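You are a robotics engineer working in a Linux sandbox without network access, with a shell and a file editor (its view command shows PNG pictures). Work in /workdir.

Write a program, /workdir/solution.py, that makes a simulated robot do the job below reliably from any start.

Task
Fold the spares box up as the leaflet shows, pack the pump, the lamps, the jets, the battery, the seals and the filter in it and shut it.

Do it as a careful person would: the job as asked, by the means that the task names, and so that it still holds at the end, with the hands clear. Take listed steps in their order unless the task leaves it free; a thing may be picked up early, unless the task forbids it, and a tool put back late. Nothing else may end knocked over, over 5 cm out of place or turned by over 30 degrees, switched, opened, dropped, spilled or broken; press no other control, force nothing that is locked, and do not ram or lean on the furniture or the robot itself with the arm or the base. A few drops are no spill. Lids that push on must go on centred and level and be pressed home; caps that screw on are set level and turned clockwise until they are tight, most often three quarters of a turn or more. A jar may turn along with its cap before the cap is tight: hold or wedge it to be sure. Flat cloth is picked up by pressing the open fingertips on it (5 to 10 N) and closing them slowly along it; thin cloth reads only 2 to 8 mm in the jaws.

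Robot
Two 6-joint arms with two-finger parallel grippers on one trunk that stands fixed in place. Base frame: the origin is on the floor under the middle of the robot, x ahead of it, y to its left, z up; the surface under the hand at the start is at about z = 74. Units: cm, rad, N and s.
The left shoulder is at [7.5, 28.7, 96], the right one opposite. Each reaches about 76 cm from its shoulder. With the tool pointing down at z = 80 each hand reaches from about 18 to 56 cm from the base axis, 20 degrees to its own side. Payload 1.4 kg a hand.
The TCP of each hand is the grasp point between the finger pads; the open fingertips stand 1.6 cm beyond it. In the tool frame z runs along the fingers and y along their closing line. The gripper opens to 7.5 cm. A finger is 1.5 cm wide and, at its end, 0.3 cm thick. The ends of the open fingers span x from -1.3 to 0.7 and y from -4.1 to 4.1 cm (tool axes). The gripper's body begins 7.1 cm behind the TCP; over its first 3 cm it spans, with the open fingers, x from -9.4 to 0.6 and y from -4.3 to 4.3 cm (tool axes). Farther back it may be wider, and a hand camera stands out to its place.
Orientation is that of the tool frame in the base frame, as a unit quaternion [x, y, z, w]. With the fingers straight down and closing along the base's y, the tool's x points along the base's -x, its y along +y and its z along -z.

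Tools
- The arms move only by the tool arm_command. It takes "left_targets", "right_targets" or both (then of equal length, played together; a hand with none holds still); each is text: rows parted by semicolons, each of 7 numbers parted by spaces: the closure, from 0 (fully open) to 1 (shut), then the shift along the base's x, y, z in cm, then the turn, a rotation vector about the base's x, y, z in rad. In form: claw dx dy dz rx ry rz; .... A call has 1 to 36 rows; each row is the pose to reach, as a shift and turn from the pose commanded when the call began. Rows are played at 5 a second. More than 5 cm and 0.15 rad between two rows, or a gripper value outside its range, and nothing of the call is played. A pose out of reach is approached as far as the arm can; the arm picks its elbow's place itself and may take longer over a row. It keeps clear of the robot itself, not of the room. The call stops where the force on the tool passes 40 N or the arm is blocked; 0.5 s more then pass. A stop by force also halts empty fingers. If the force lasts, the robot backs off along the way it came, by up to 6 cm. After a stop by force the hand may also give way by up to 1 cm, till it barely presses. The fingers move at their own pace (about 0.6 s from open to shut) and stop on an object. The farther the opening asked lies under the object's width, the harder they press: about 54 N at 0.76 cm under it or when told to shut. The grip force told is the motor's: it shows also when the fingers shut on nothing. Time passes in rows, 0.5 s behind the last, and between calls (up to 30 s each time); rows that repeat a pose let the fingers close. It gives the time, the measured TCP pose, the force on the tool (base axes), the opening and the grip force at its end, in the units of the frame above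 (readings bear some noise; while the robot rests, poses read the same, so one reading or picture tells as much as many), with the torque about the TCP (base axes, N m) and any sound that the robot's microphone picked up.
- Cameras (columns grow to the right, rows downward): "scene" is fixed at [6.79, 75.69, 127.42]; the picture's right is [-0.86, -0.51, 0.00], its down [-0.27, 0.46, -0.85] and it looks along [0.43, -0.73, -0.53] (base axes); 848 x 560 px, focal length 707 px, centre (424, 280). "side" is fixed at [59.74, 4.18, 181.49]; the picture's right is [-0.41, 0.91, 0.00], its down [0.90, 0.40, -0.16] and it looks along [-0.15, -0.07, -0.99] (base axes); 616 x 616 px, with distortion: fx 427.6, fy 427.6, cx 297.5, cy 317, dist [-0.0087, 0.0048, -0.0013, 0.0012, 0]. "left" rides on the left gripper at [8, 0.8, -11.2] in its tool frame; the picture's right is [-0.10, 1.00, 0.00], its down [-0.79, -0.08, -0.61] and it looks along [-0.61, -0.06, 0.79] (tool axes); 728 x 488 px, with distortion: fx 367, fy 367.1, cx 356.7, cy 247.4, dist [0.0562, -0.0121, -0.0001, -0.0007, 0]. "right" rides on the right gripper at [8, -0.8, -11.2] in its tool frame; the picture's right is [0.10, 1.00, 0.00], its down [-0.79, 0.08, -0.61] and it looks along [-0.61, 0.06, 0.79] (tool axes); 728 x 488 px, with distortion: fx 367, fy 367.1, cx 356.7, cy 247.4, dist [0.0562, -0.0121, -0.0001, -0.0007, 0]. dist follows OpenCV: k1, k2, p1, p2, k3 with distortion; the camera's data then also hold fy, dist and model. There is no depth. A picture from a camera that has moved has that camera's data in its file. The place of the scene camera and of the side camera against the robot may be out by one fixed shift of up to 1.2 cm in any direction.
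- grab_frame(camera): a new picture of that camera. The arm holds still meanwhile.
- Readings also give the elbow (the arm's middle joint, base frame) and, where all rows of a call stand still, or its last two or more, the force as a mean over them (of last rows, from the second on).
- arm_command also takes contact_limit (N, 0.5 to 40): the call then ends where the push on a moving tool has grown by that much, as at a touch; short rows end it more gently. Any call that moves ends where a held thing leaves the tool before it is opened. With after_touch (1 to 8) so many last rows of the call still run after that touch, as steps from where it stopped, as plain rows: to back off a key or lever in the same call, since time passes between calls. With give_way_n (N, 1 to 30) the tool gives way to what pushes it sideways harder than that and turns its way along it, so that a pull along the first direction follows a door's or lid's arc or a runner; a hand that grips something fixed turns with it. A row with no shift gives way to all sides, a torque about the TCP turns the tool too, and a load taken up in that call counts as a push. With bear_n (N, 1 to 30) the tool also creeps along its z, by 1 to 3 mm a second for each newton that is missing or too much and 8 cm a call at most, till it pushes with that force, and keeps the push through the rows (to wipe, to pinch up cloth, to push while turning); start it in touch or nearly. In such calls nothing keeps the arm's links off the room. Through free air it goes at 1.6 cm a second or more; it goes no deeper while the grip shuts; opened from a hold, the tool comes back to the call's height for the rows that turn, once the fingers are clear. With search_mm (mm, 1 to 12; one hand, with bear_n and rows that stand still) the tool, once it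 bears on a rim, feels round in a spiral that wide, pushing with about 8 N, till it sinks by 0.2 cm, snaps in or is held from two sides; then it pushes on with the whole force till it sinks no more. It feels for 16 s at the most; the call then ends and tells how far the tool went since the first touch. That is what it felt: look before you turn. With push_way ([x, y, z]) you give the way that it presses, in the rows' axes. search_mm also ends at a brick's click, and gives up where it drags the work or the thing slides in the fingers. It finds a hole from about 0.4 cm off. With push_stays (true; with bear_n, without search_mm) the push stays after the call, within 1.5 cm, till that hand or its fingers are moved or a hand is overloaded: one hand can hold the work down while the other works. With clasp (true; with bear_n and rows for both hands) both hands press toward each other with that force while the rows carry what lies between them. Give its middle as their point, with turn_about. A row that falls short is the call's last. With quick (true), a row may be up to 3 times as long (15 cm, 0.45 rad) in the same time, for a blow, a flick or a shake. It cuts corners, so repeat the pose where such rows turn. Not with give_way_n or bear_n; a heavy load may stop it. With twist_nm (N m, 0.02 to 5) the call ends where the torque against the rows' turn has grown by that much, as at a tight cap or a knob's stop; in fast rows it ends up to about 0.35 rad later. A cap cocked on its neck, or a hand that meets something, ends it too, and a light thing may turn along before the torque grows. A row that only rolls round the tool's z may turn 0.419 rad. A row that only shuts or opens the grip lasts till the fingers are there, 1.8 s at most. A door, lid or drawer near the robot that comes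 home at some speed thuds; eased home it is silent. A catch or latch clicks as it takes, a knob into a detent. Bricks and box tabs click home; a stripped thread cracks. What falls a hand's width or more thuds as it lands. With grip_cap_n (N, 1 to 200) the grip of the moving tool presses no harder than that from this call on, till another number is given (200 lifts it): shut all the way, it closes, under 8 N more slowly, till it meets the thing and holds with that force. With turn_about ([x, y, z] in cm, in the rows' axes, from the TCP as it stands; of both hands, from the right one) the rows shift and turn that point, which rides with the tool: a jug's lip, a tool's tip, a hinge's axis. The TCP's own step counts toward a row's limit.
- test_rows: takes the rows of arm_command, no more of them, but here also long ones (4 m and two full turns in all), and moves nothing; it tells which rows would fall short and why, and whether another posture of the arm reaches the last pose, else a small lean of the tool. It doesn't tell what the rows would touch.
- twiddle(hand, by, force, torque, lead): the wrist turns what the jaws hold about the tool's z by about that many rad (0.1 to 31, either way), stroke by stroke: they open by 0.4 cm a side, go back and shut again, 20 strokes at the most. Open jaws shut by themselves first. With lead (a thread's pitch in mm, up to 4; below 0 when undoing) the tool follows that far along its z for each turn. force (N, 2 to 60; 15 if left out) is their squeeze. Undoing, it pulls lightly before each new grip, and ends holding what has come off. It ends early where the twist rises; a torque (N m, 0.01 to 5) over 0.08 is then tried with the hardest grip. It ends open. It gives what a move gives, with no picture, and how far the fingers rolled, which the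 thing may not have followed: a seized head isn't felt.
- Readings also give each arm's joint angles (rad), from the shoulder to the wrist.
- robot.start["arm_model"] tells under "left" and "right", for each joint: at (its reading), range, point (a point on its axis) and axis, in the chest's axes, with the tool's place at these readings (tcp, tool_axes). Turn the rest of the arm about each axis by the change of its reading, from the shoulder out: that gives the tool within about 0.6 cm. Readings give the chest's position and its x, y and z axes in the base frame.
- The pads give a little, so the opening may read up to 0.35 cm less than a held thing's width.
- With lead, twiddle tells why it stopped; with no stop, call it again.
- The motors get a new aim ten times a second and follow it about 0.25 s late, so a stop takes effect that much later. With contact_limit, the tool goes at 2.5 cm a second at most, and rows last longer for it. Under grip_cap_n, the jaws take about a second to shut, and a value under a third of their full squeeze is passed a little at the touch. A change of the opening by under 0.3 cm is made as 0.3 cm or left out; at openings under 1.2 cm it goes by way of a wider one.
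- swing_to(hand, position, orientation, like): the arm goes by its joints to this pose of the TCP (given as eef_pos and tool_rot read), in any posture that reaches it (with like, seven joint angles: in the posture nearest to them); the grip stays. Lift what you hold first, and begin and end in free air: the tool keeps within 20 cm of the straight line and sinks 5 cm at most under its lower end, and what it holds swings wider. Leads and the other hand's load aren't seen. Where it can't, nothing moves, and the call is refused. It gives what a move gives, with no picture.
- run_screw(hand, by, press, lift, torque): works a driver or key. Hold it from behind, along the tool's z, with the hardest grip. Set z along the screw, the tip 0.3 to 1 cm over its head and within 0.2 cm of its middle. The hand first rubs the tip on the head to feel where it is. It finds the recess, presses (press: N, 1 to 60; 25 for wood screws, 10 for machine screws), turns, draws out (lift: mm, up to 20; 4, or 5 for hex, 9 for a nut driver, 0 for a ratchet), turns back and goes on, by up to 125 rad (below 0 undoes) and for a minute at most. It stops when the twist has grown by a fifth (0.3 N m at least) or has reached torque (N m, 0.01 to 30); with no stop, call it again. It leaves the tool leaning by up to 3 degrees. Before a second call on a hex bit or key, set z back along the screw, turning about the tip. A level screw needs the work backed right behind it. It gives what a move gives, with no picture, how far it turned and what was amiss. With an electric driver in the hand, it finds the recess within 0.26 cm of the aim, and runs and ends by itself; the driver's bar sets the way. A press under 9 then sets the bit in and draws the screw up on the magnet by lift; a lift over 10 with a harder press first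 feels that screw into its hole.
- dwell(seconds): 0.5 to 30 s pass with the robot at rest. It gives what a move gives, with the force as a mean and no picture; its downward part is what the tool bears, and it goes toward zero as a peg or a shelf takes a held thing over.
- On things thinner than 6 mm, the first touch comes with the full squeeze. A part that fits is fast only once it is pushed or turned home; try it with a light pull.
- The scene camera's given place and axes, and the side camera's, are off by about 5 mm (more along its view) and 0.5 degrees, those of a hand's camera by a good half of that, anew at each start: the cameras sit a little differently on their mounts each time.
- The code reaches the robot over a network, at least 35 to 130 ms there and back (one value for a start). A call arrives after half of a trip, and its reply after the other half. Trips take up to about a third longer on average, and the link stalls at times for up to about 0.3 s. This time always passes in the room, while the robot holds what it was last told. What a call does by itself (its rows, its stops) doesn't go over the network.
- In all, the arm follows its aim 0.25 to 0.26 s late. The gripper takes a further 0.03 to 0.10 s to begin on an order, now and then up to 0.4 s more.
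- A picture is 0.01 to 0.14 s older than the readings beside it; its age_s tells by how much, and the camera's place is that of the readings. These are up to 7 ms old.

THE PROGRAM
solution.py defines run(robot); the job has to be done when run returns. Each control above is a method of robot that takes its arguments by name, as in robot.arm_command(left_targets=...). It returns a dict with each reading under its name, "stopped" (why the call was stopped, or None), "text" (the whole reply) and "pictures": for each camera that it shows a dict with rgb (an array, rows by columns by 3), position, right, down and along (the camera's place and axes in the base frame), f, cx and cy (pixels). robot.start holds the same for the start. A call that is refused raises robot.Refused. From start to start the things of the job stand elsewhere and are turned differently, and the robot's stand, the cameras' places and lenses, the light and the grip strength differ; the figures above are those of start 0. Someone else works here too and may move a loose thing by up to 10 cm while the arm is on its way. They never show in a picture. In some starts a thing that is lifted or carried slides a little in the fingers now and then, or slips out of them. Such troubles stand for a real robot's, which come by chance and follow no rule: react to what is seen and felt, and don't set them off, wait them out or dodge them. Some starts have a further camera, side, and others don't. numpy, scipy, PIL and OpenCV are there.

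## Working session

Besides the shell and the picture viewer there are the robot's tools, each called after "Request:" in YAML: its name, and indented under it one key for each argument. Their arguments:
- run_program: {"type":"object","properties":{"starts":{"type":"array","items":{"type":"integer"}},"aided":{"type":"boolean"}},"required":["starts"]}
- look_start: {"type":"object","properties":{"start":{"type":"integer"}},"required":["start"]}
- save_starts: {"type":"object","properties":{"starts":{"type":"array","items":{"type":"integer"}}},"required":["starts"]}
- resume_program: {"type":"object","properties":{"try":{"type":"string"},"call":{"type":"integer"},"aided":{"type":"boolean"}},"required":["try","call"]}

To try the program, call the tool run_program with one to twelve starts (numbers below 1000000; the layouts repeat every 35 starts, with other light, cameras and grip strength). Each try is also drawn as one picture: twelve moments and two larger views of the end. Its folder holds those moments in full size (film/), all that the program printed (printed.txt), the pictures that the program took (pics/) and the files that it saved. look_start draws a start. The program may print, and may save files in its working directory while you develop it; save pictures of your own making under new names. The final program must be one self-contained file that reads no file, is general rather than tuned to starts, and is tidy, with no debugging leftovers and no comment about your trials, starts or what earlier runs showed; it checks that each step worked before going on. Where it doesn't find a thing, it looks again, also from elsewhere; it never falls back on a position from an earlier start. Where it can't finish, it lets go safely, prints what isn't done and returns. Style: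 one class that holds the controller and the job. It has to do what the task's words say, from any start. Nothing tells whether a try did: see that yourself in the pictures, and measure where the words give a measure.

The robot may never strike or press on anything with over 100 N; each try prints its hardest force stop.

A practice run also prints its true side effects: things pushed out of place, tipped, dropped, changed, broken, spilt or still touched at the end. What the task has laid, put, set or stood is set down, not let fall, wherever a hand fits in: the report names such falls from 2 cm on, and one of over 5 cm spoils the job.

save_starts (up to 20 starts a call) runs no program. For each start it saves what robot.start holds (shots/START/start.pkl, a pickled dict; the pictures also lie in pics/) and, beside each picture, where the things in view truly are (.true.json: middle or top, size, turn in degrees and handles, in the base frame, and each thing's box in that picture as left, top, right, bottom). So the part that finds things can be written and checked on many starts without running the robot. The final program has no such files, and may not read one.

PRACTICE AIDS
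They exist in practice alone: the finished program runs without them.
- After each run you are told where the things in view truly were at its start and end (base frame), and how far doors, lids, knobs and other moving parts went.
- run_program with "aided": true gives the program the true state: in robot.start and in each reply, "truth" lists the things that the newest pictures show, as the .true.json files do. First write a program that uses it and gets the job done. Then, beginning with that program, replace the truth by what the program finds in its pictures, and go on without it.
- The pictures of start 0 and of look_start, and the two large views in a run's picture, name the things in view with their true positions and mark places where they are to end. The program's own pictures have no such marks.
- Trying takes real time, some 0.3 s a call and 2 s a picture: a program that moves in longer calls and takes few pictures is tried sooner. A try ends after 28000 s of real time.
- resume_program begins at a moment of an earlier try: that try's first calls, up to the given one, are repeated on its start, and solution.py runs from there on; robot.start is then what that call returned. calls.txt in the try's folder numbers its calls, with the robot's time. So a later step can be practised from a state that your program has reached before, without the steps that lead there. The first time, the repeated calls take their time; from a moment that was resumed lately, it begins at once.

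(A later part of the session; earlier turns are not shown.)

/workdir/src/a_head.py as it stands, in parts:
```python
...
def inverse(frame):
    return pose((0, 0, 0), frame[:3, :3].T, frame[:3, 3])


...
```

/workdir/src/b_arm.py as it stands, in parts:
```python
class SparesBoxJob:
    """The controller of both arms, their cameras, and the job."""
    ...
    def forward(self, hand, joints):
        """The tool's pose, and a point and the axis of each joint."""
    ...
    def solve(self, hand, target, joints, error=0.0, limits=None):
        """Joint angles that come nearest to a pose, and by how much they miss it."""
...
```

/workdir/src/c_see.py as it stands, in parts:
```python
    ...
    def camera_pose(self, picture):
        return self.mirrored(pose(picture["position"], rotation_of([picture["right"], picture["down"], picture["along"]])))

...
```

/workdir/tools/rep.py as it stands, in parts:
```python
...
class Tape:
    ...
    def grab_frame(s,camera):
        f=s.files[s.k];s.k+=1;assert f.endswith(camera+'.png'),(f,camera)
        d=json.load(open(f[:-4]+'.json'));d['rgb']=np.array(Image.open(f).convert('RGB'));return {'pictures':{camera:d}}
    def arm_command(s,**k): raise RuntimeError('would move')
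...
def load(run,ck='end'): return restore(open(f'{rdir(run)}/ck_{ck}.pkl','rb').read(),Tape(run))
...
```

View /workdir/tmp/m.png

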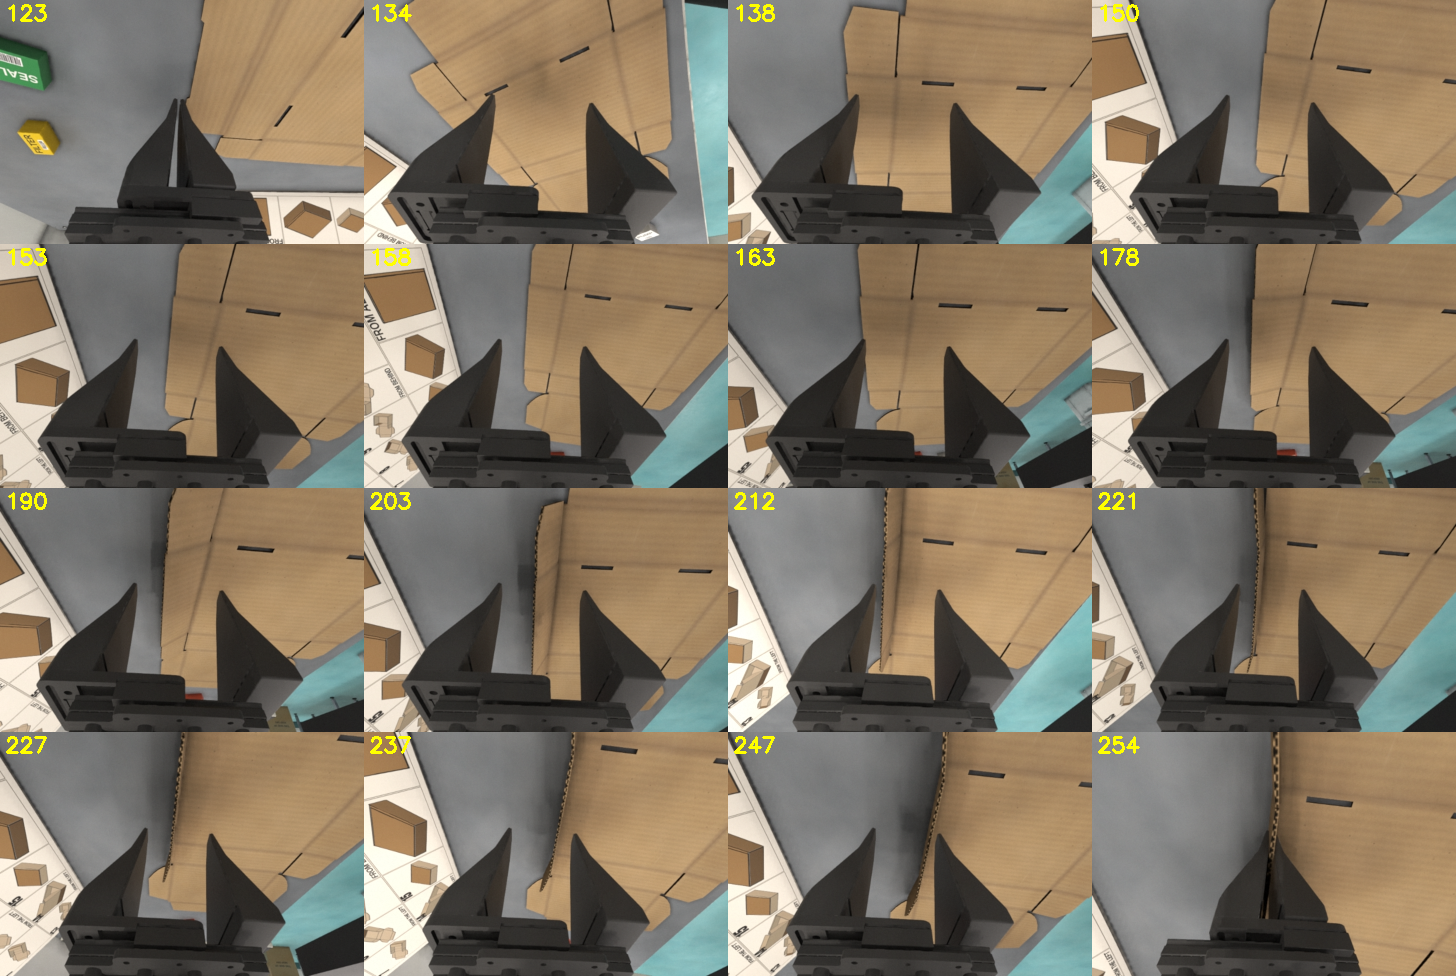

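```bash
cd /workdir && python3 - <<'EOF'
import cv2,numpy as np,glob,json
np.set_printoptions(precision=2,suppress=True)
R='/workdir/runs/134_start148/pics/'
ns=['247_right','248_scene','254_right','255_scene','257_right','258_scene','260_right','265_right','270_right','276_right','279_right','284_right','289_right','290_scene','291_side','272_side']
ims=[]
for n in ns:
    im=cv2.resize(cv2.imread(R+f'{n}.png'),(364,244),interpolation=cv2.INTER_AREA)
    cv2.putText(im,str(n),(5,20),0,0.7,(0,255,255),2);ims.append(im)
cv2.imwrite('/workdir/tmp/m.png',np.vstack([np.hstack(ims[i:i+4]) for i in range(0,16,4)]))
for f in sorted(glob.glob(R+'*_right.json'),key=lambda f:int(f.split('/')[-1].split('_')[0]))[-24:]:
    d=json.load(open(f));print(f.split('/')[-1],np.array(d['position']),np.array(d['along']),np.array(d['right']))
EOF
ls runs/134_start148/film
```

```text
123_right.json [ 28.26 -19.12  89.94] [ 0.79 -0.04 -0.62] [0.09 0.99 0.05]
134_right.json [ 32.64 -14.58  96.33] [ 0.35  0.59 -0.73] [-0.87  0.49 -0.02]
138_right.json [ 50.26 -16.31  92.66] [-0.03  0.66 -0.75] [-1.   -0.03  0.01]
150_right.json [ 53.01 -15.27  94.49] [ 0.11  0.7  -0.7 ] [-0.99 -0.02 -0.17]
153_right.json [ 53.06 -15.24  94.54] [ 0.11  0.7  -0.7 ] [-0.98 -0.02 -0.17]
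158_right.json [ 50.5  -16.52 101.42] [ 0.1  0.7 -0.7] [-0.99 -0.03 -0.17]
163_right.json [ 51.99 -17.61  91.48] [-0.03  0.79 -0.61] [-1.   -0.03  0.01]
178_right.json [ 52.71 -17.41  91.14] [ 0.04  0.81 -0.59] [-1.   -0.02 -0.1 ]
190_right.json [ 52.63 -17.53  91.1 ] [ 0.04  0.81 -0.59] [-0.99 -0.02 -0.1 ]
203_right.json [ 51.13 -15.65  93.94] [ 0.04  0.68 -0.73] [-1.   -0.02 -0.07]
212_right.json [ 48.19 -11.81  96.43] [ 0.02  0.68 -0.73] [-0.99 -0.07 -0.09]
221_right.json [ 48.04 -11.01  96.66] [ 0.02  0.69 -0.73] [-0.99 -0.06 -0.08]
227_right.json [ 49.39 -13.2   94.22] [ 0.05  0.82 -0.57] [-0.99 -0.01 -0.1 ]
237_right.json [ 50.65 -11.87  97.  ] [ 0.12  0.74 -0.66] [-0.98 -0.01 -0.19]
247_right.json [ 49.81 -12.1   94.75] [ 0.08  0.7  -0.71] [-0.99 -0.01 -0.12]
254_right.json [47.18 -9.04 87.61] [ 0.05  0.52 -0.85] [-1.   -0.01 -0.07]
257_right.json [ 47.58 -10.69  92.55] [ 0.01  0.61 -0.79] [-1.    0.01 -0.01]
260_right.json [ 47.64 -10.61  91.87] [ 0.01  0.61 -0.8 ] [-1.    0.01 -0.01]
265_right.json [ 47.67 -10.61  91.9 ] [ 0.01  0.61 -0.79] [-1.    0.01 -0.01]
270_right.json [ 48.12 -10.25  92.84] [ 0.05  0.64 -0.77] [-1.    0.01 -0.06]
276_right.json [ 48.08 -10.3   92.66] [ 0.05  0.63 -0.77] [-1.    0.01 -0.05]
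279_right.json [ 48.07 -10.31  92.65] [ 0.05  0.63 -0.77] [-1.    0.01 -0.05]
284_right.json [ 48.07 -10.32  92.65] [ 0.05  0.63 -0.77] [-1.    0.01 -0.05]
289_right.json [ 48.07 -10.33  92.64] [ 0.05  0.63 -0.77] [-1.    0.01 -0.05]
00_0s.png
01_26s.png
02_67s.png
03_111s.png
04_147s.png
05_187s.png
06_239s.png
07_307s.png
08_370s.png
09_379s.png
10_390s.png
11_401s.png
```

View /workdir/tmp/m.png

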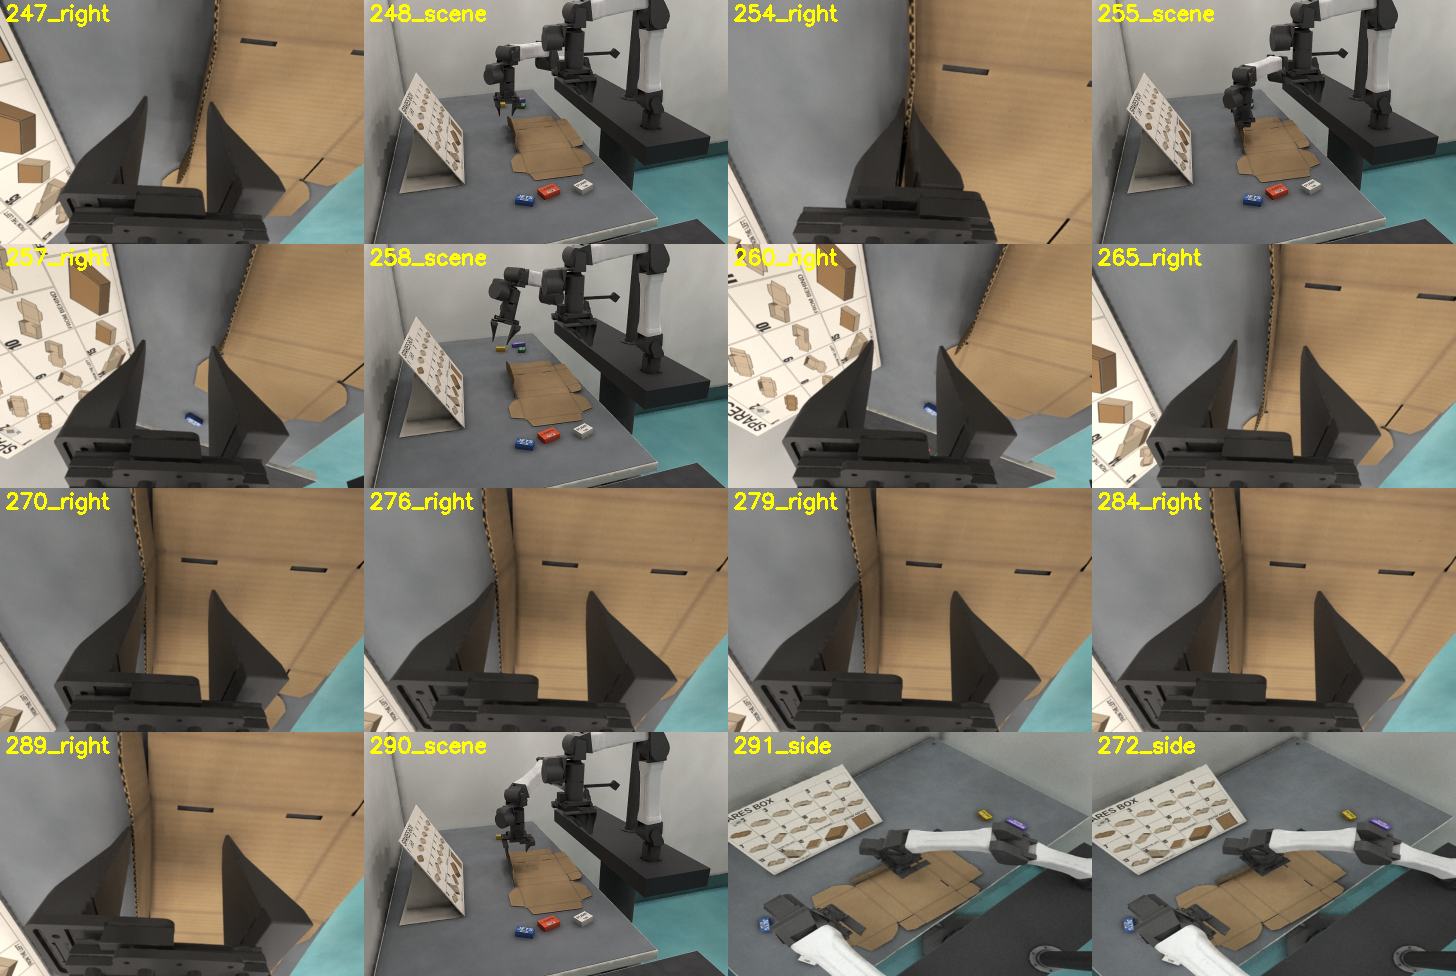

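```bash
cd /workdir && python3 - <<'EOF'
import cv2,numpy as np,glob,json
R='/workdir/runs/134_start148/pics/'
ns=['248_scene','255_scene','258_scene','261_scene','266_scene','271_scene','277_scene','290_scene']
ims=[]
for n in ns:
    im=cv2.imread(R+f'{n}.png')[20:400,220:600].copy()
    cv2.putText(im,str(n),(5,20),0,0.7,(0,255,255),2);ims.append(im)
cv2.imwrite('/workdir/tmp/m.png',np.vstack([np.hstack(ims[i:i+4]) for i in range(0,8,4)]))
print(open(R+'257_right.json').read())
EOF
```

```text
{"position": [47.58, -10.69, 92.55], "right": [-0.9999, 0.0079, -0.0097], "down": [0.0003, 0.7949, 0.6068], "along": [0.0125, 0.6067, -0.7949], "f": 367.0, "cx": 356.7, "cy": 247.4, "fy": 367.1, "dist": [0.0562, -0.0121, -0.0001, -0.0007, 0], "model": "radial", "age_s": 0.025}
```

View /workdir/tmp/m.png

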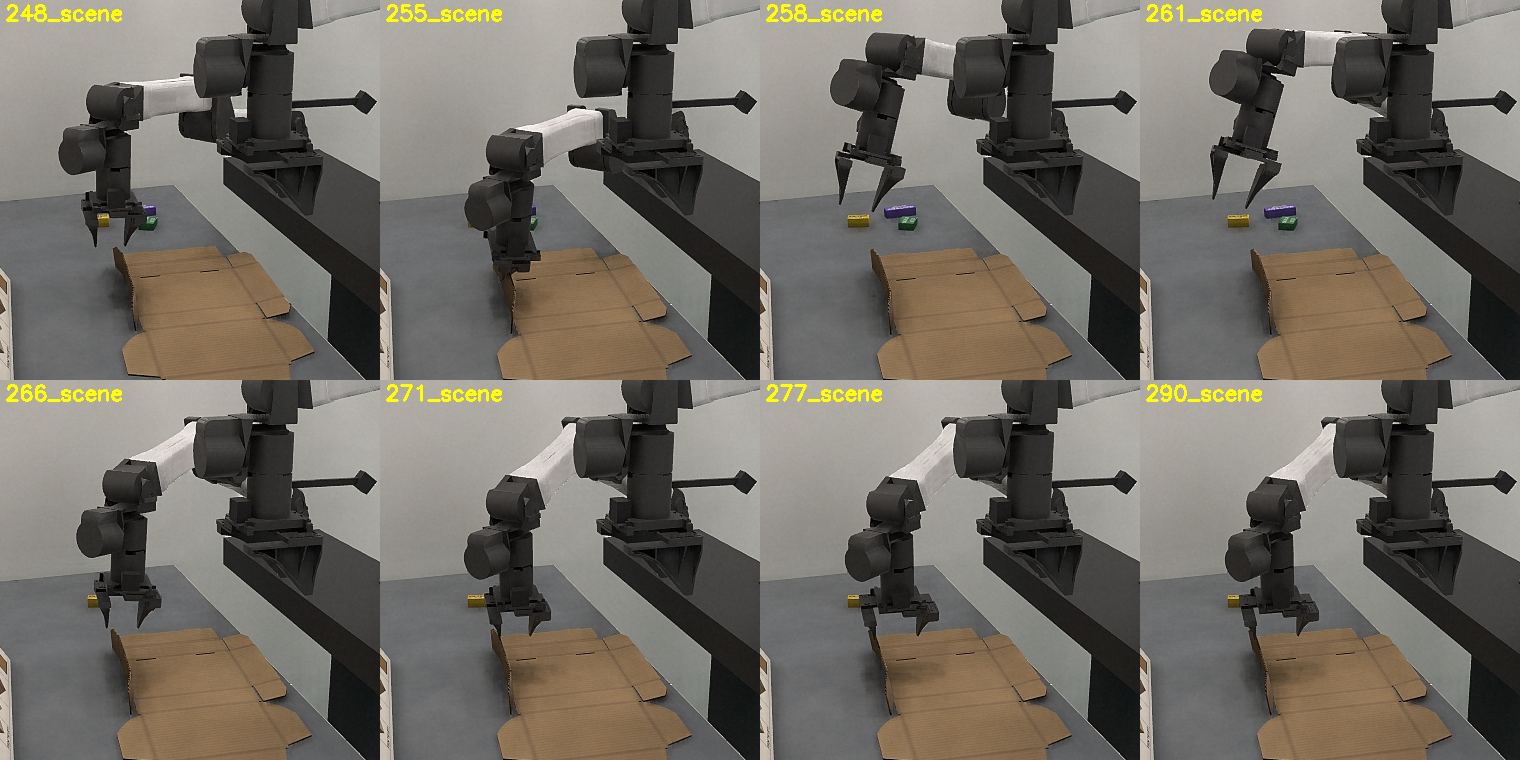

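```bash
cd /workdir && cat > solution.py <<'EOF'
import numpy as np
def show(tag, r):
    print("-----", tag)
    print("\n".join(l for l in r["text"].split("\n") if not l.startswith("left_") and "chest" not in l)[:1100])
def run(robot):
    show("start", robot.start)
    for k in range(3):
        r = robot.dwell(seconds=1)
        print(r["t"], r["right_eef_pos"], r["right_joint angles"], r["right_contact_force"], r["right_width"])
    robot.grab_frame(camera="scene")
    show("up", robot.arm_command(right_targets="0 -1 -1 1 0 0 0;0 -2 -2 2 0 0 0;0 -3 -3 3 0 0 0;0 -4 -4 4 0 0 0;0 -5 -5 5 0 0 0;0 -5 -5 5 0 0 0"))
    robot.grab_frame(camera="scene")
EOF
```

```text
(no output)
```

Request:
resume_program:
  try: "runs/134_start148"
  call: 229

```text
start 148: the program ran to its end; ended at 379 s after 6 calls; force stops 2, the hardest at 40 N; side effects: spares box right front ear is still touched; picture: runs/135_start148/film.png
truly, at the start (base frame, cm): spares box middle [45.0, -8.5, 74.1], turned 45.0 degrees; pump middle [35.8, 27.3, 75.0], turned -117.0 degrees; spares box inside top [44.9, -8.4, 74.3], turned 45.0 degrees; lamps middle [57.7, 23.5, 74.8], turned 148.0 degrees; jets middle [55.0, 43.0, 74.9], turned 149.0 degrees; battery middle [36.5, -42.8, 75.0], turned 2.0 degrees; seals middle [36.7, -34.8, 74.8], turned -116.0 degrees; filter middle [51.2, -32.6, 75.0], turned 167.0 degrees; spares box left side middle [35.9, -17.6, 74.1], turned to 0.0 degrees (shut 90.0, open 0.0); spares box left front ear middle [43.6, -25.2, 74.1], turned to -0.0 degrees (shut 90.0, open 0.0); spares box left back ear middle [28.3, -10.0, 74.1], turned to 0.0 degrees (shut 90.0, open 0.0); spares box front wall middle [52.7, -16.2, 74.1],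 turned to -0.0 degrees (shut 90.0, open 0.0); spares box back wall middle [37.3, -0.9, 74.1], turned to -0.0 degrees (shut 90.0, open 0.0); spares box wall top middle [54.8, -18.3, 74.1], turned to -0.0 degrees (shut 90.0, open 0.0); spares box inner wall middle [56.9, -20.4, 74.1], turned to -0.0 degrees (shut 90.0, open 0.0); spares box left lid wing middle [21.5, -1.7, 74.1], turned to 0.0 degrees (shut 90.0, open 0.0)
truly, at the end (base frame, cm): spares box middle [39.0, 1.3, 74.1], turned -5.0 degrees; pump middle [36.5, 42.2, 75.0], turned -158.0 degrees; spares box inside top [39.1, 1.5, 74.3], turned -5.0 degrees; lamps middle [47.1, 40.9, 74.8], turned -164.0 degrees; jets middle [55.0, 43.0, 74.9], turned 149.0 degrees; battery middle [36.5, -42.8, 75.0], turned 2.0 degrees; seals middle [36.7, -34.8, 74.8], turned -116.0 degrees; filter middle [46.8, -39.2, 75.0], turned 168.0 degrees; spares box right side middle [49.3, 0.5, 76.8], turned to 87.4 degrees (shut 90.0, open 0.0); spares box right front ear middle [48.8, -10.2, 76.8], turned to -7.9 degrees (shut 90.0, open 0.0); spares box right back ear middle [50.7, 11.1, 76.8], turned to -11.0 degrees (shut 90.0, open 0.0); spares box front wall middle [38.1, -9.4, 74.2], turned to 1.0 degrees (shut 90.0, open 0.0); spares box wall top middle [37.9, -12.4, 74.3], turned to 0.9 degrees (shut 90.0, open 0.0); spares box inner wall middle [37.6, -15.3, 74.4], turned to 0.7 degrees (shut 90.0, open 0.0); spares box back wall middle [40.0, 12.1, 74.2], turned to 0.1 degrees (shut 90.0, open 0.0); spares box left side middle [26.3, 2.4, 74.6], turned to 8.9 degrees (shut 90.0, open 0.0)
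truly, parts that move: spares box left side turns from 90 (shut) to 0 (open) degrees: 0 at the start, 0 to 9.3 on the way, 8.9 at the end; spares box left front ear turns from 90 (shut) to 0 (open) degrees: -0 at the start, -0 to 4.8 on the way, 0.8 at the end; spares box left back ear turns from 90 (shut) to 0 (open) degrees: 0 at the start, 0 to 0 on the way, 0 at the end; spares box front wall turns from 90 (shut) to 0 (open) degrees: -0 at the start, -0 to 4.7 on the way, 1 at the end; spares box back wall turns from 90 (shut) to 0 (open) degrees: -0 at the start, -2.5 to 3.3 on the way, 0.1 at the end; spares box wall top turns from 90 (shut) to 0 (open) degrees: -0 at the start, -0 to 1.1 on the way, 0.9 at the end; spares box inner wall turns from 90 (shut) to 0 (open) degrees: -0 at the start, -0.1 to 0.8 on the way, 0.7 at the end; spares box left lid wing turns from 90 (shut) to 0 (open) degrees: 0 at the start, 0 to 1.4 on the way, 1.3 at the end
----- start
t: 373.4
right_eef_pos: [47.67, -2.75, 81.63]
right_tool_rot: [-0.668, 0.744, -0.006, 0.001]
right_contact_force: [-2.2, -1.4, 0.1]
right_moment: [0.02, 0.02, 0.04]
right_width: 5.22
right_grip_force: 0.1
right_joint angles: [0.648, 1.452, 0.0, 0.099, 1.587, 1.581, -0.819]
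right_elbow: [28.5, -13.0, 99.1]
right joints allow a turn about the tool's z of: [0.0, 0.0]
stops so far: 7, the hardest at 40 N
stopped in row 6 (right hand): the arm was blocked; the commanded pose is now the measured one
374.9 [47.43, -2.94, 80.57] [0.648, 1.477, 0.0, 0.093, 1.588, 1.581, -0.819] [-2.4, -1.3, -1.7] 5.22
376.5 [47.78, -2.68, 80.8] [0.648, 1.471, 0.0, 0.094, 1.574, 1.581, -0.819] [-1.4, -1.9, -1.5] 5.22
378.0 [47.81, -2.66, 80.81] [0.648, 1.47, 0.0, 0.094, 1.573, 1.581, -0.819] [-2.5, -1.8, -1.4] 5.22
----- up
t: 378.9
right_eef_pos: [47.93, -2.56, 81.18]
right_tool_rot: [-0.668, 0.744, -0.005, 0.007]
right_contact_force: [-1.6, -1.6, -0.9]
right_moment: [0.02, 0.04, 0.01]
right_width: 7.5
right_grip_force: 0.0
right_joint angles: [0.646, 1.463, 0.0, 0.094, 1.571, 1.58, -0.819]
right_elbow: [28.48, -12.99, 98.89]
right hand out of reach, approached as far as the arm can: row 1 (row 1: joint 3, 4 at its end (1 is at the shoulder); short by 1.7 cm and 0.0 rad)
right joints allow a turn about the tool's z of: [0.0, 0.0]
stops so far: 7, the hardest at 40 N
```

```bash
cd /workdir && cat > tmp/p6.py <<'EOF'
import sys
sys.path.insert(0,'/workdir/tools')
from rep import *
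s=load('132.110',3)
h='right';c=s.chain[h]
print(c['range'],c['at'])
for e in np.arange(0,0.7,0.05):
    j=np.array([0.648,1.452,e,1.587,1.581,-0.819]);t,p,a=s.forward(h,j)
    print(round(e,2),np.linalg.norm(p[3]-p[1]).round(3),t[:3,3])
EOF
python3 tmp/p6.py; ls runs/135_start148/pics runs/135_start148/film; grep -h -o "stopped.*blocked.*" runs/1[23]*/dbg.txt | cut -c1-200 | head -30
```

```text
[[-2.58  3.02]
 [-1.54  2.06]
 [ 0.03  3.05]
 [-1.54  1.54]
 [ 0.03  3.11]
 [-2.06  2.06]] [-0.61  0.43  1.42  1.28  1.59 -0.6 ]
0.0 51.25 [48.95 -1.75 83.83]
0.05 51.389 [48.31 -2.23 82.69]
0.1 51.495 [47.64 -2.74 81.6 ]
0.15 51.569 [46.92 -3.29 80.55]
0.2 51.611 [46.15 -3.86 79.55]
0.25 51.621 [45.35 -4.47 78.59]
0.3 51.598 [44.52 -5.1  77.69]
0.35 51.544 [43.64 -5.76 76.84]
0.4 51.457 [42.74 -6.45 76.04]
0.45 51.338 [41.8  -7.16 75.31]
0.5 51.187 [40.84 -7.89 74.63]
0.55 51.003 [39.85 -8.63 74.02]
0.6 50.788 [38.84 -9.4  73.47]
0.65 50.542 [ 37.8  -10.18  72.98]
runs/135_start148/film:
00_0s.png
01_20s.png
02_42s.png
03_76s.png
04_103s.png
05_129s.png
06_162s.png
07_194s.png
08_243s.png
09_301s.png
10_373s.png
11_379s.png

runs/135_start148/pics:
269_scene.json
269_scene.png
271_scene.json
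271_scene.png
stopped 121 slow<exp<run row 10 (left hand): the arm was blocked (hand on something outsi [ 0.63  0.78  2.06 -0.53  1.65 -1.03]
stopped 421 pry<raise_flap<attempt row 18 (right hand): the arm was blocked (hand on something outs [ 0.11  0.67  2.35 -0.68  1.61  1.61]
stopped 349 pry<raise_flap<attempt row 18 (left hand): the arm was blocked (hand on something outsi [ 0.07  0.66  2.32 -0.67  1.53  1.63]
stopped 364 pry<raise_flap<attempt row 18 (left hand): the arm was blocked (hand on something outsi [ 0.08  0.64  2.38 -0.69  1.55  1.55]
stopped 403 pry<raise_flap<attempt row 18 (left hand): the arm was blocked (hand on something outsi [ 0.06  0.71  2.25 -0.56  1.5   1.56]
stopped 424 pry<raise_flap<attempt row 18 (left hand): the arm was blocked (hand on something outsi [ 0.05  0.71  2.25 -0.56  1.47  1.53]
stopped 404 pry<raise_flap<attempt row 18 (left hand): the arm was blocked (hand on something outsi [ 0.04  0.7   2.28 -0.58  1.5   1.55]
```

View /workdir/runs/135_start148/film.png

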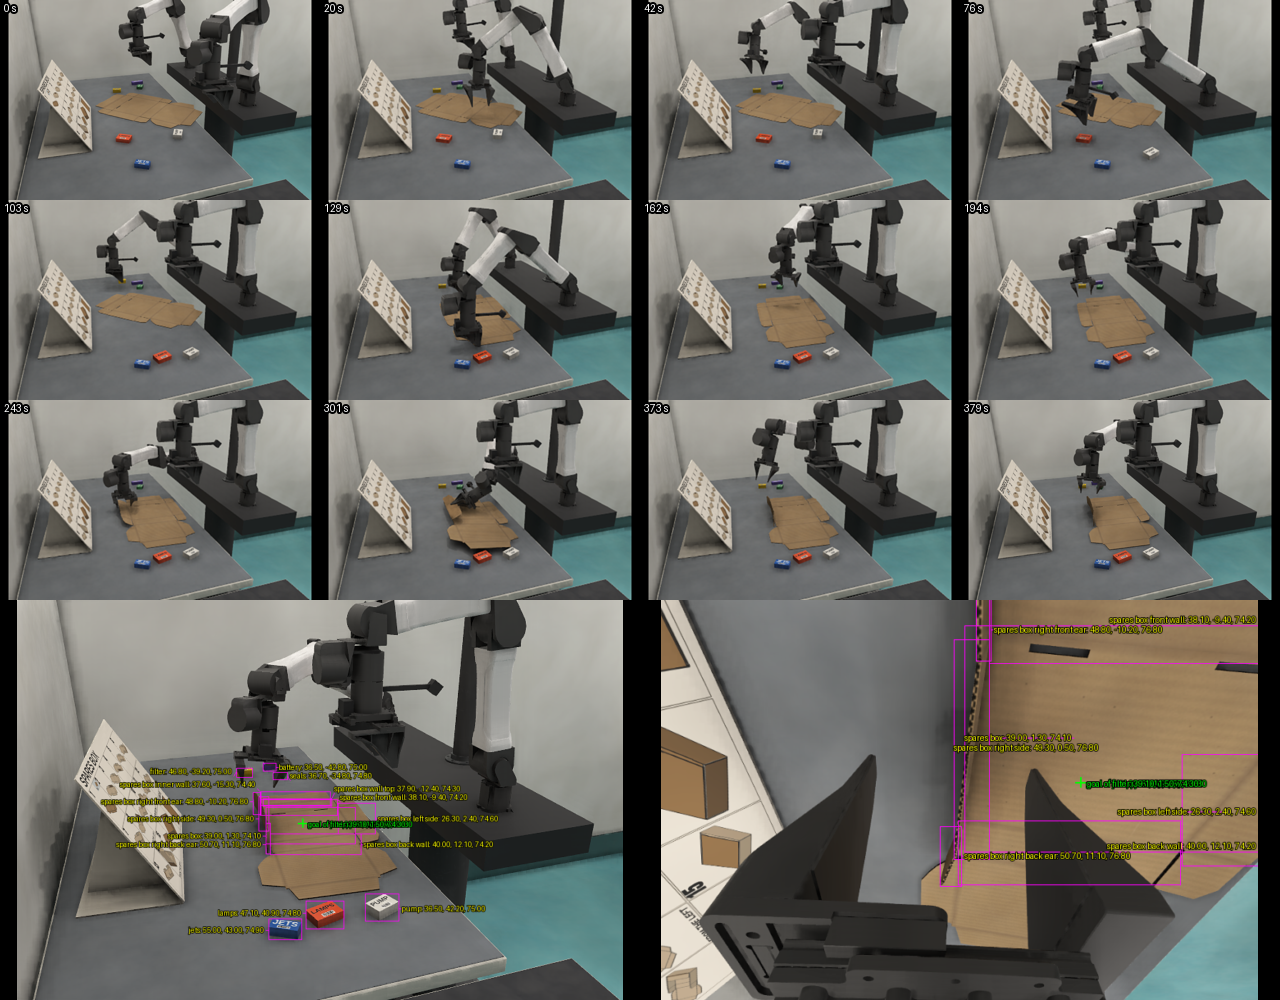

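```bash
cd /workdir && ls shots | tr '\n' ' '; cat > tmp/p7.py <<'EOF'
import sys
sys.path.insert(0,'/workdir/tools')
from rep import *
class Fake:
    class Refused(Exception): pass
    start=pickle.load(open('/workdir/shots/148/start.pkl','rb'))
s=SparesBoxJob(Fake())
R='/workdir/runs/134_start148/pics/'
for f in sorted(glob.glob(R+'*_right.json'),key=lambda f:int(f.split('/')[-1].split('_')[0]))[-24:]:
    d=json.load(open(f));t=s.camera_pose(d)@inverse(s.mount['right'])
    out=[]
    for e in (1.4,0.05):
        j,m=s.solve('right',t,np.array([0.6,0.7 if e>1 else 1.5,e,0.8 if e>1 else 1.5,1.57,-0.8]),limits=(np.full(6,-9.),np.full(6,9.)))
        out.append(f'{j} {m:.2f}')
    print(f.split('/')[-1],t[:3,3],*out)
EOF
```

```text
0 1 10 11 12 126 13 14 15 16 17 18 19 2 20 21 22 23 24 25 26 27 28 29 3 30 31 32 33 34 35 36 37 38 39 4 5 6 7 8 9 
```

Request:
save_starts:
  starts: [148,142,145]

```text
shots/148: start.pkl, pics/000_scene.true.json, pics/000_right.true.json, pics/000_left.true.json, pics/000_side.true.json
shots/142: start.pkl, pics/000_scene.true.json, pics/000_right.true.json, pics/000_left.true.json, pics/000_side.true.json
shots/145: start.pkl, pics/000_scene.true.json, pics/000_right.true.json, pics/000_left.true.json, pics/000_side.true.json
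```

```bash
cd /workdir && python3 tmp/p7.py
```

```text
123_right.json [ 38.75 -19.64  81.18] [0.27 0.38 2.06 0.44 1.61 0.46] 0.00 [ 0.27  2.15 -1.58  2.33  1.61  0.46] 0.00
134_right.json [37.28 -6.8  86.09] [ 0.66  0.59  1.52  0.93  1.55 -0.3 ] 0.00 [ 0.66  1.84 -1.04  2.25  1.55 -0.3 ] 0.00
138_right.json [49.92 -7.58 82.14] [ 0.52  1.14  0.69  1.29  1.51 -0.98] 0.00 [ 0.52  1.58 -0.21  1.75  1.51 -0.98] 0.00
150_right.json [54.55 -5.98 84.58] [ 0.52  1.19  0.52  1.23  1.55 -0.98] 0.00 [ 0.52  1.45 -0.04  1.52  1.55 -0.98] 0.00
153_right.json [54.63 -5.93 84.65] [ 0.52  1.19  0.51  1.24  1.55 -0.98] 0.00 [ 0.52  1.45 -0.03  1.51  1.55 -0.98] 0.00
158_right.json [52.01 -7.22 91.52] [ 0.52  0.98  0.63  1.32  1.55 -0.98] 0.00 [ 0.52  1.36 -0.15  1.72  1.55 -0.98] 0.00
163_right.json [51.65 -7.04 82.81] [ 0.46  1.11  0.72  1.21  1.33 -1.03] 0.00 [ 0.46  1.58 -0.24  1.7   1.33 -1.03] 0.00
178_right.json [53.37 -6.61 82.79] [ 0.46  1.05  0.85  1.04  1.36 -1.02] 0.00 [ 0.46  1.64 -0.37  1.66  1.36 -1.02] 0.00
190_right.json [53.21 -6.72 82.74] [ 0.46  1.03  0.87  1.03  1.36 -1.03] 0.00 [ 0.46  1.65 -0.39  1.67  1.36 -1.03] 0.00
203_right.json [51.72 -6.65 83.66] [ 0.53  1.14  0.64  1.26  1.53 -0.97] 0.00 [ 0.53  1.53 -0.16  1.67  1.53 -0.97] 0.00
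212_right.json [48.52 -2.77 86.18] [ 0.63  1.05  0.7   1.26  1.54 -0.91] 0.00 [ 0.63  1.5  -0.22  1.74  1.54 -0.91] 0.00
221_right.json [48.36 -1.97 86.41] [ 0.64  1.09  0.62  1.31  1.54 -0.9 ] 0.00 [ 0.64  1.46 -0.14  1.7   1.54 -0.9 ] 0.00
227_right.json [50.13 -2.21 86.11] [ 0.56  0.95  0.89  1.05  1.36 -0.91] 0.00 [ 0.56  1.59 -0.41  1.71  1.36 -0.91] 0.00
237_right.json [52.44 -2.07 87.63] [ 0.59  1.13  0.51  1.25  1.53 -0.9 ] 0.00 [ 0.59  1.39 -0.02  1.52  1.53 -0.9 ] 0.00
247_right.json [50.97 -2.88 84.72] [ 0.6   1.16  0.55  1.27  1.54 -0.89] 0.00 [ 0.6   1.46 -0.06  1.58  1.54 -0.89] 0.00
254_right.json [47.93 -2.31 75.73] [ 0.69  1.51  0.24  1.41  1.7  -0.79] 0.02 [ 0.69  1.51  0.24  1.41  1.7  -0.79] 0.02
257_right.json [47.78 -2.75 81.42] [ 0.65  1.34  0.33  1.47  1.58 -0.82] 0.00 [ 0.65  1.43  0.15  1.56  1.58 -0.82] 0.00
260_right.json [47.83 -2.67 80.74] [ 0.65  1.35  0.34  1.45  1.58 -0.82] 0.00 [ 0.65  1.45  0.15  1.55  1.58 -0.82] 0.00
265_right.json [47.88 -2.66 80.78] [ 0.65  1.35  0.34  1.45  1.58 -0.82] 0.00 [ 0.65  1.45  0.14  1.55  1.58 -0.82] 0.00
270_right.json [48.91 -1.86 82.07] [ 0.65  1.31  0.36  1.4   1.58 -0.82] 0.00 [ 0.65  1.43  0.13  1.52  1.58 -0.82] 0.00
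276_right.json [48.76 -1.99 81.82] [ 0.65  1.34  0.32  1.42  1.58 -0.82] 0.00 [ 0.65  1.42  0.16  1.51  1.58 -0.82] 0.00
279_right.json [48.75 -2.01 81.81] [ 0.65  1.33  0.33  1.42  1.58 -0.82] 0.00 [ 0.65  1.42  0.15  1.51  1.58 -0.82] 0.00
284_right.json [48.74 -2.02 81.8 ] [ 0.65  1.34  0.32  1.42  1.58 -0.82] 0.00 [ 0.65  1.42  0.16  1.51  1.58 -0.82] 0.00
289_right.json [48.73 -2.04 81.79] [ 0.65  1.34  0.32  1.43  1.58 -0.82] 0.00 [ 0.65  1.42  0.16  1.51  1.58 -0.82] 0.00
```

```bash
cd /workdir && cat > solution.py <<'EOF'
import numpy as np
def show(tag, r):
    print("-----", tag)
    print("\n".join(l for l in r["text"].split("\n") if not l.startswith("left_") and "chest" not in l and "moment" not in l)[:1100])
def run(robot):
    r = robot.dwell(seconds=1)
    robot.grab_frame(camera="scene")
    r = robot.dwell(seconds=3)
    robot.grab_frame(camera="scene")
    print(r["t"], r["right_eef_pos"], r["right_joint angles"], r["right_contact_force"], r["right_width"])
    show("swing", robot.swing_to(hand="right", position=[float(x) for x in np.array(r["right_eef_pos"]) + (-0.3, -0.25, 0.1)], orientation=list(r["right_tool_rot"]),
                                 like=[0.648, 1.22, 0, 0.55, 1.33, 1.58, -0.819]))
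    robot.grab_frame(camera="scene")
    r = robot.dwell(seconds=1)
    robot.grab_frame(camera="scene")
    print(r["t"], r["right_eef_pos"], r["right_joint angles"], r["right_contact_force"], r["right_width"])
    show("up", robot.arm_command(right_targets="0 -1 -1 1 0 0 0;0 -2 -2 2 0 0 0;0 -3 -3 3 0 0 0;0 -4 -4 4 0 0 0;0 -5 -5 5 0 0 0;0 -5 -5 5 0 0 0"))
    robot.grab_frame(camera="scene")
    robot.grab_frame(camera="right")
EOF
```

```text
(no output)
```

Request:
resume_program:
  try: "runs/134_start148"
  call: 229

```text
start 148: the program ran to its end; ended at 384 s after 11 calls; force stops 0; side effects: none; picture: runs/137_start148/film.png
truly, at the start (base frame, cm): spares box middle [45.0, -8.5, 74.1], turned 45.0 degrees; pump middle [35.8, 27.3, 75.0], turned -117.0 degrees; spares box inside top [44.9, -8.4, 74.3], turned 45.0 degrees; lamps middle [57.7, 23.5, 74.8], turned 148.0 degrees; jets middle [55.0, 43.0, 74.9], turned 149.0 degrees; battery middle [36.5, -42.8, 75.0], turned 2.0 degrees; seals middle [36.7, -34.8, 74.8], turned -116.0 degrees; filter middle [51.2, -32.6, 75.0], turned 167.0 degrees; spares box left side middle [35.9, -17.6, 74.1], turned to 0.0 degrees (shut 90.0, open 0.0); spares box left front ear middle [43.6, -25.2, 74.1], turned to -0.0 degrees (shut 90.0, open 0.0); spares box left back ear middle [28.3, -10.0, 74.1], turned to 0.0 degrees (shut 90.0, open 0.0); spares box front wall middle [52.7, -16.2, 74.1], turned to -0.0 degrees (shut 90.0, open 0.0); spares box back wall middle [37.3, -0.9, 74.1], turned to -0.0 degrees (shut 90.0, open 0.0); spares box wall top middle [54.8, -18.3, 74.1], turned to -0.0 degrees (shut 90.0, open 0.0); spares box inner wall middle [56.9, -20.4, 74.1],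 turned to -0.0 degrees (shut 90.0, open 0.0); spares box left lid wing middle [21.5, -1.7, 74.1], turned to 0.0 degrees (shut 90.0, open 0.0)
truly, at the end (base frame, cm): spares box middle [39.0, 1.3, 74.1], turned -5.0 degrees; pump middle [36.5, 42.2, 75.0], turned -158.0 degrees; spares box inside top [39.1, 1.5, 74.3], turned -5.0 degrees; lamps middle [47.1, 40.9, 74.8], turned -164.0 degrees; jets middle [55.0, 43.0, 74.9], turned 149.0 degrees; battery middle [36.5, -42.8, 75.0], turned 2.0 degrees; seals middle [36.7, -34.8, 74.8], turned -116.0 degrees; filter middle [46.8, -39.2, 75.0], turned 168.0 degrees; spares box inner wall middle [37.6, -15.3, 74.4], turned to 0.7 degrees (shut 90.0, open 0.0); spares box wall top middle [37.9, -12.4, 74.3], turned to 0.9 degrees (shut 90.0, open 0.0); spares box front wall middle [38.1, -9.4, 74.2], turned to 1.0 degrees (shut 90.0, open 0.0); spares box left front ear middle [25.4, -8.3, 74.6], turned to 1.3 degrees (shut 90.0, open 0.0); spares box right front ear middle [48.8, -10.2, 76.8], turned to -7.9 degrees (shut 90.0, open 0.0); spares box left side middle [26.3, 2.4, 74.6], turned to 8.9 degrees (shut 90.0, open 0.0); spares box right side middle [49.3, 0.5, 76.8], turned to 87.4 degrees (shut 90.0, open 0.0); spares box left lid wing middle [29.2, 23.7, 74.2], turned to 1.3 degrees (shut 90.0, open 0.0)
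truly, parts that move: spares box left side turns from 90 (shut) to 0 (open) degrees: 0 at the start, 0 to 8.9 on the way, 8.9 at the end; spares box left front ear turns from 90 (shut) to 0 (open) degrees: -0 at the start, -0 to 1.3 on the way, 1.3 at the end; spares box left back ear turns from 90 (shut) to 0 (open) degrees: 0 at the start, 0 to 0 on the way, 0 at the end; spares box front wall turns from 90 (shut) to 0 (open) degrees: -0 at the start, -0 to 1 on the way, 1 at the end; spares box back wall turns from 90 (shut) to 0 (open) degrees: -0 at the start, -0 to 0.1 on the way, 0.1 at the end; spares box wall top turns from 90 (shut) to 0 (open) degrees: -0 at the start, -0 to 0.9 on the way, 0.9 at the end; spares box inner wall turns from 90 (shut) to 0 (open) degrees: -0 at the start, -0 to 0.7 on the way, 0.7 at the end; spares box left lid wing turns from 90 (shut) to 0 (open) degrees: 0 at the start, 0 to 1.3 on the way, 1.3 at the end
378.5 [47.82, -2.66, 80.82] [0.648, 1.47, 0.0, 0.094, 1.573, 1.581, -0.819] [-1.4, -1.9, -1.5] 5.22
----- swing
t: 379.7
right_eef_pos: [47.67, -2.78, 81.43]
right_tool_rot: [-0.668, 0.744, -0.004, -0.001]
right_contact_force: [-0.6, -1.0, -0.8]
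right_width: 5.22
right_grip_force: 0.0
right_joint angles: [0.646, 1.433, 0.0, 0.147, 1.564, 1.58, -0.819]
right_elbow: [28.5, -13.09, 99.63]
stops so far: 7, the hardest at 40 N
381.3 [47.57, -2.84, 81.37] [0.646, 1.433, 0.0, 0.148, 1.567, 1.58, -0.819] [0.5, 0.2, 0.3] 5.22
----- up
t: 383.6
right_eef_pos: [43.2, -7.19, 86.82]
right_tool_rot: [-0.668, 0.743, -0.009, 0.038]
right_contact_force: [-1.5, -1.0, -1.0]
right_width: 7.5
right_grip_force: 0.2
right_joint angles: [0.628, 0.738, 0.0, 1.253, 1.072, 1.581, -0.836]
right_elbow: [21.99, -18.39, 115.51]
right joints allow a turn about the tool's z of: [2.967, -1.222]
stops so far: 8, the hardest at 40 N
stopped in row 6 (right hand): the arm was blocked; the commanded pose is now the measured one
```

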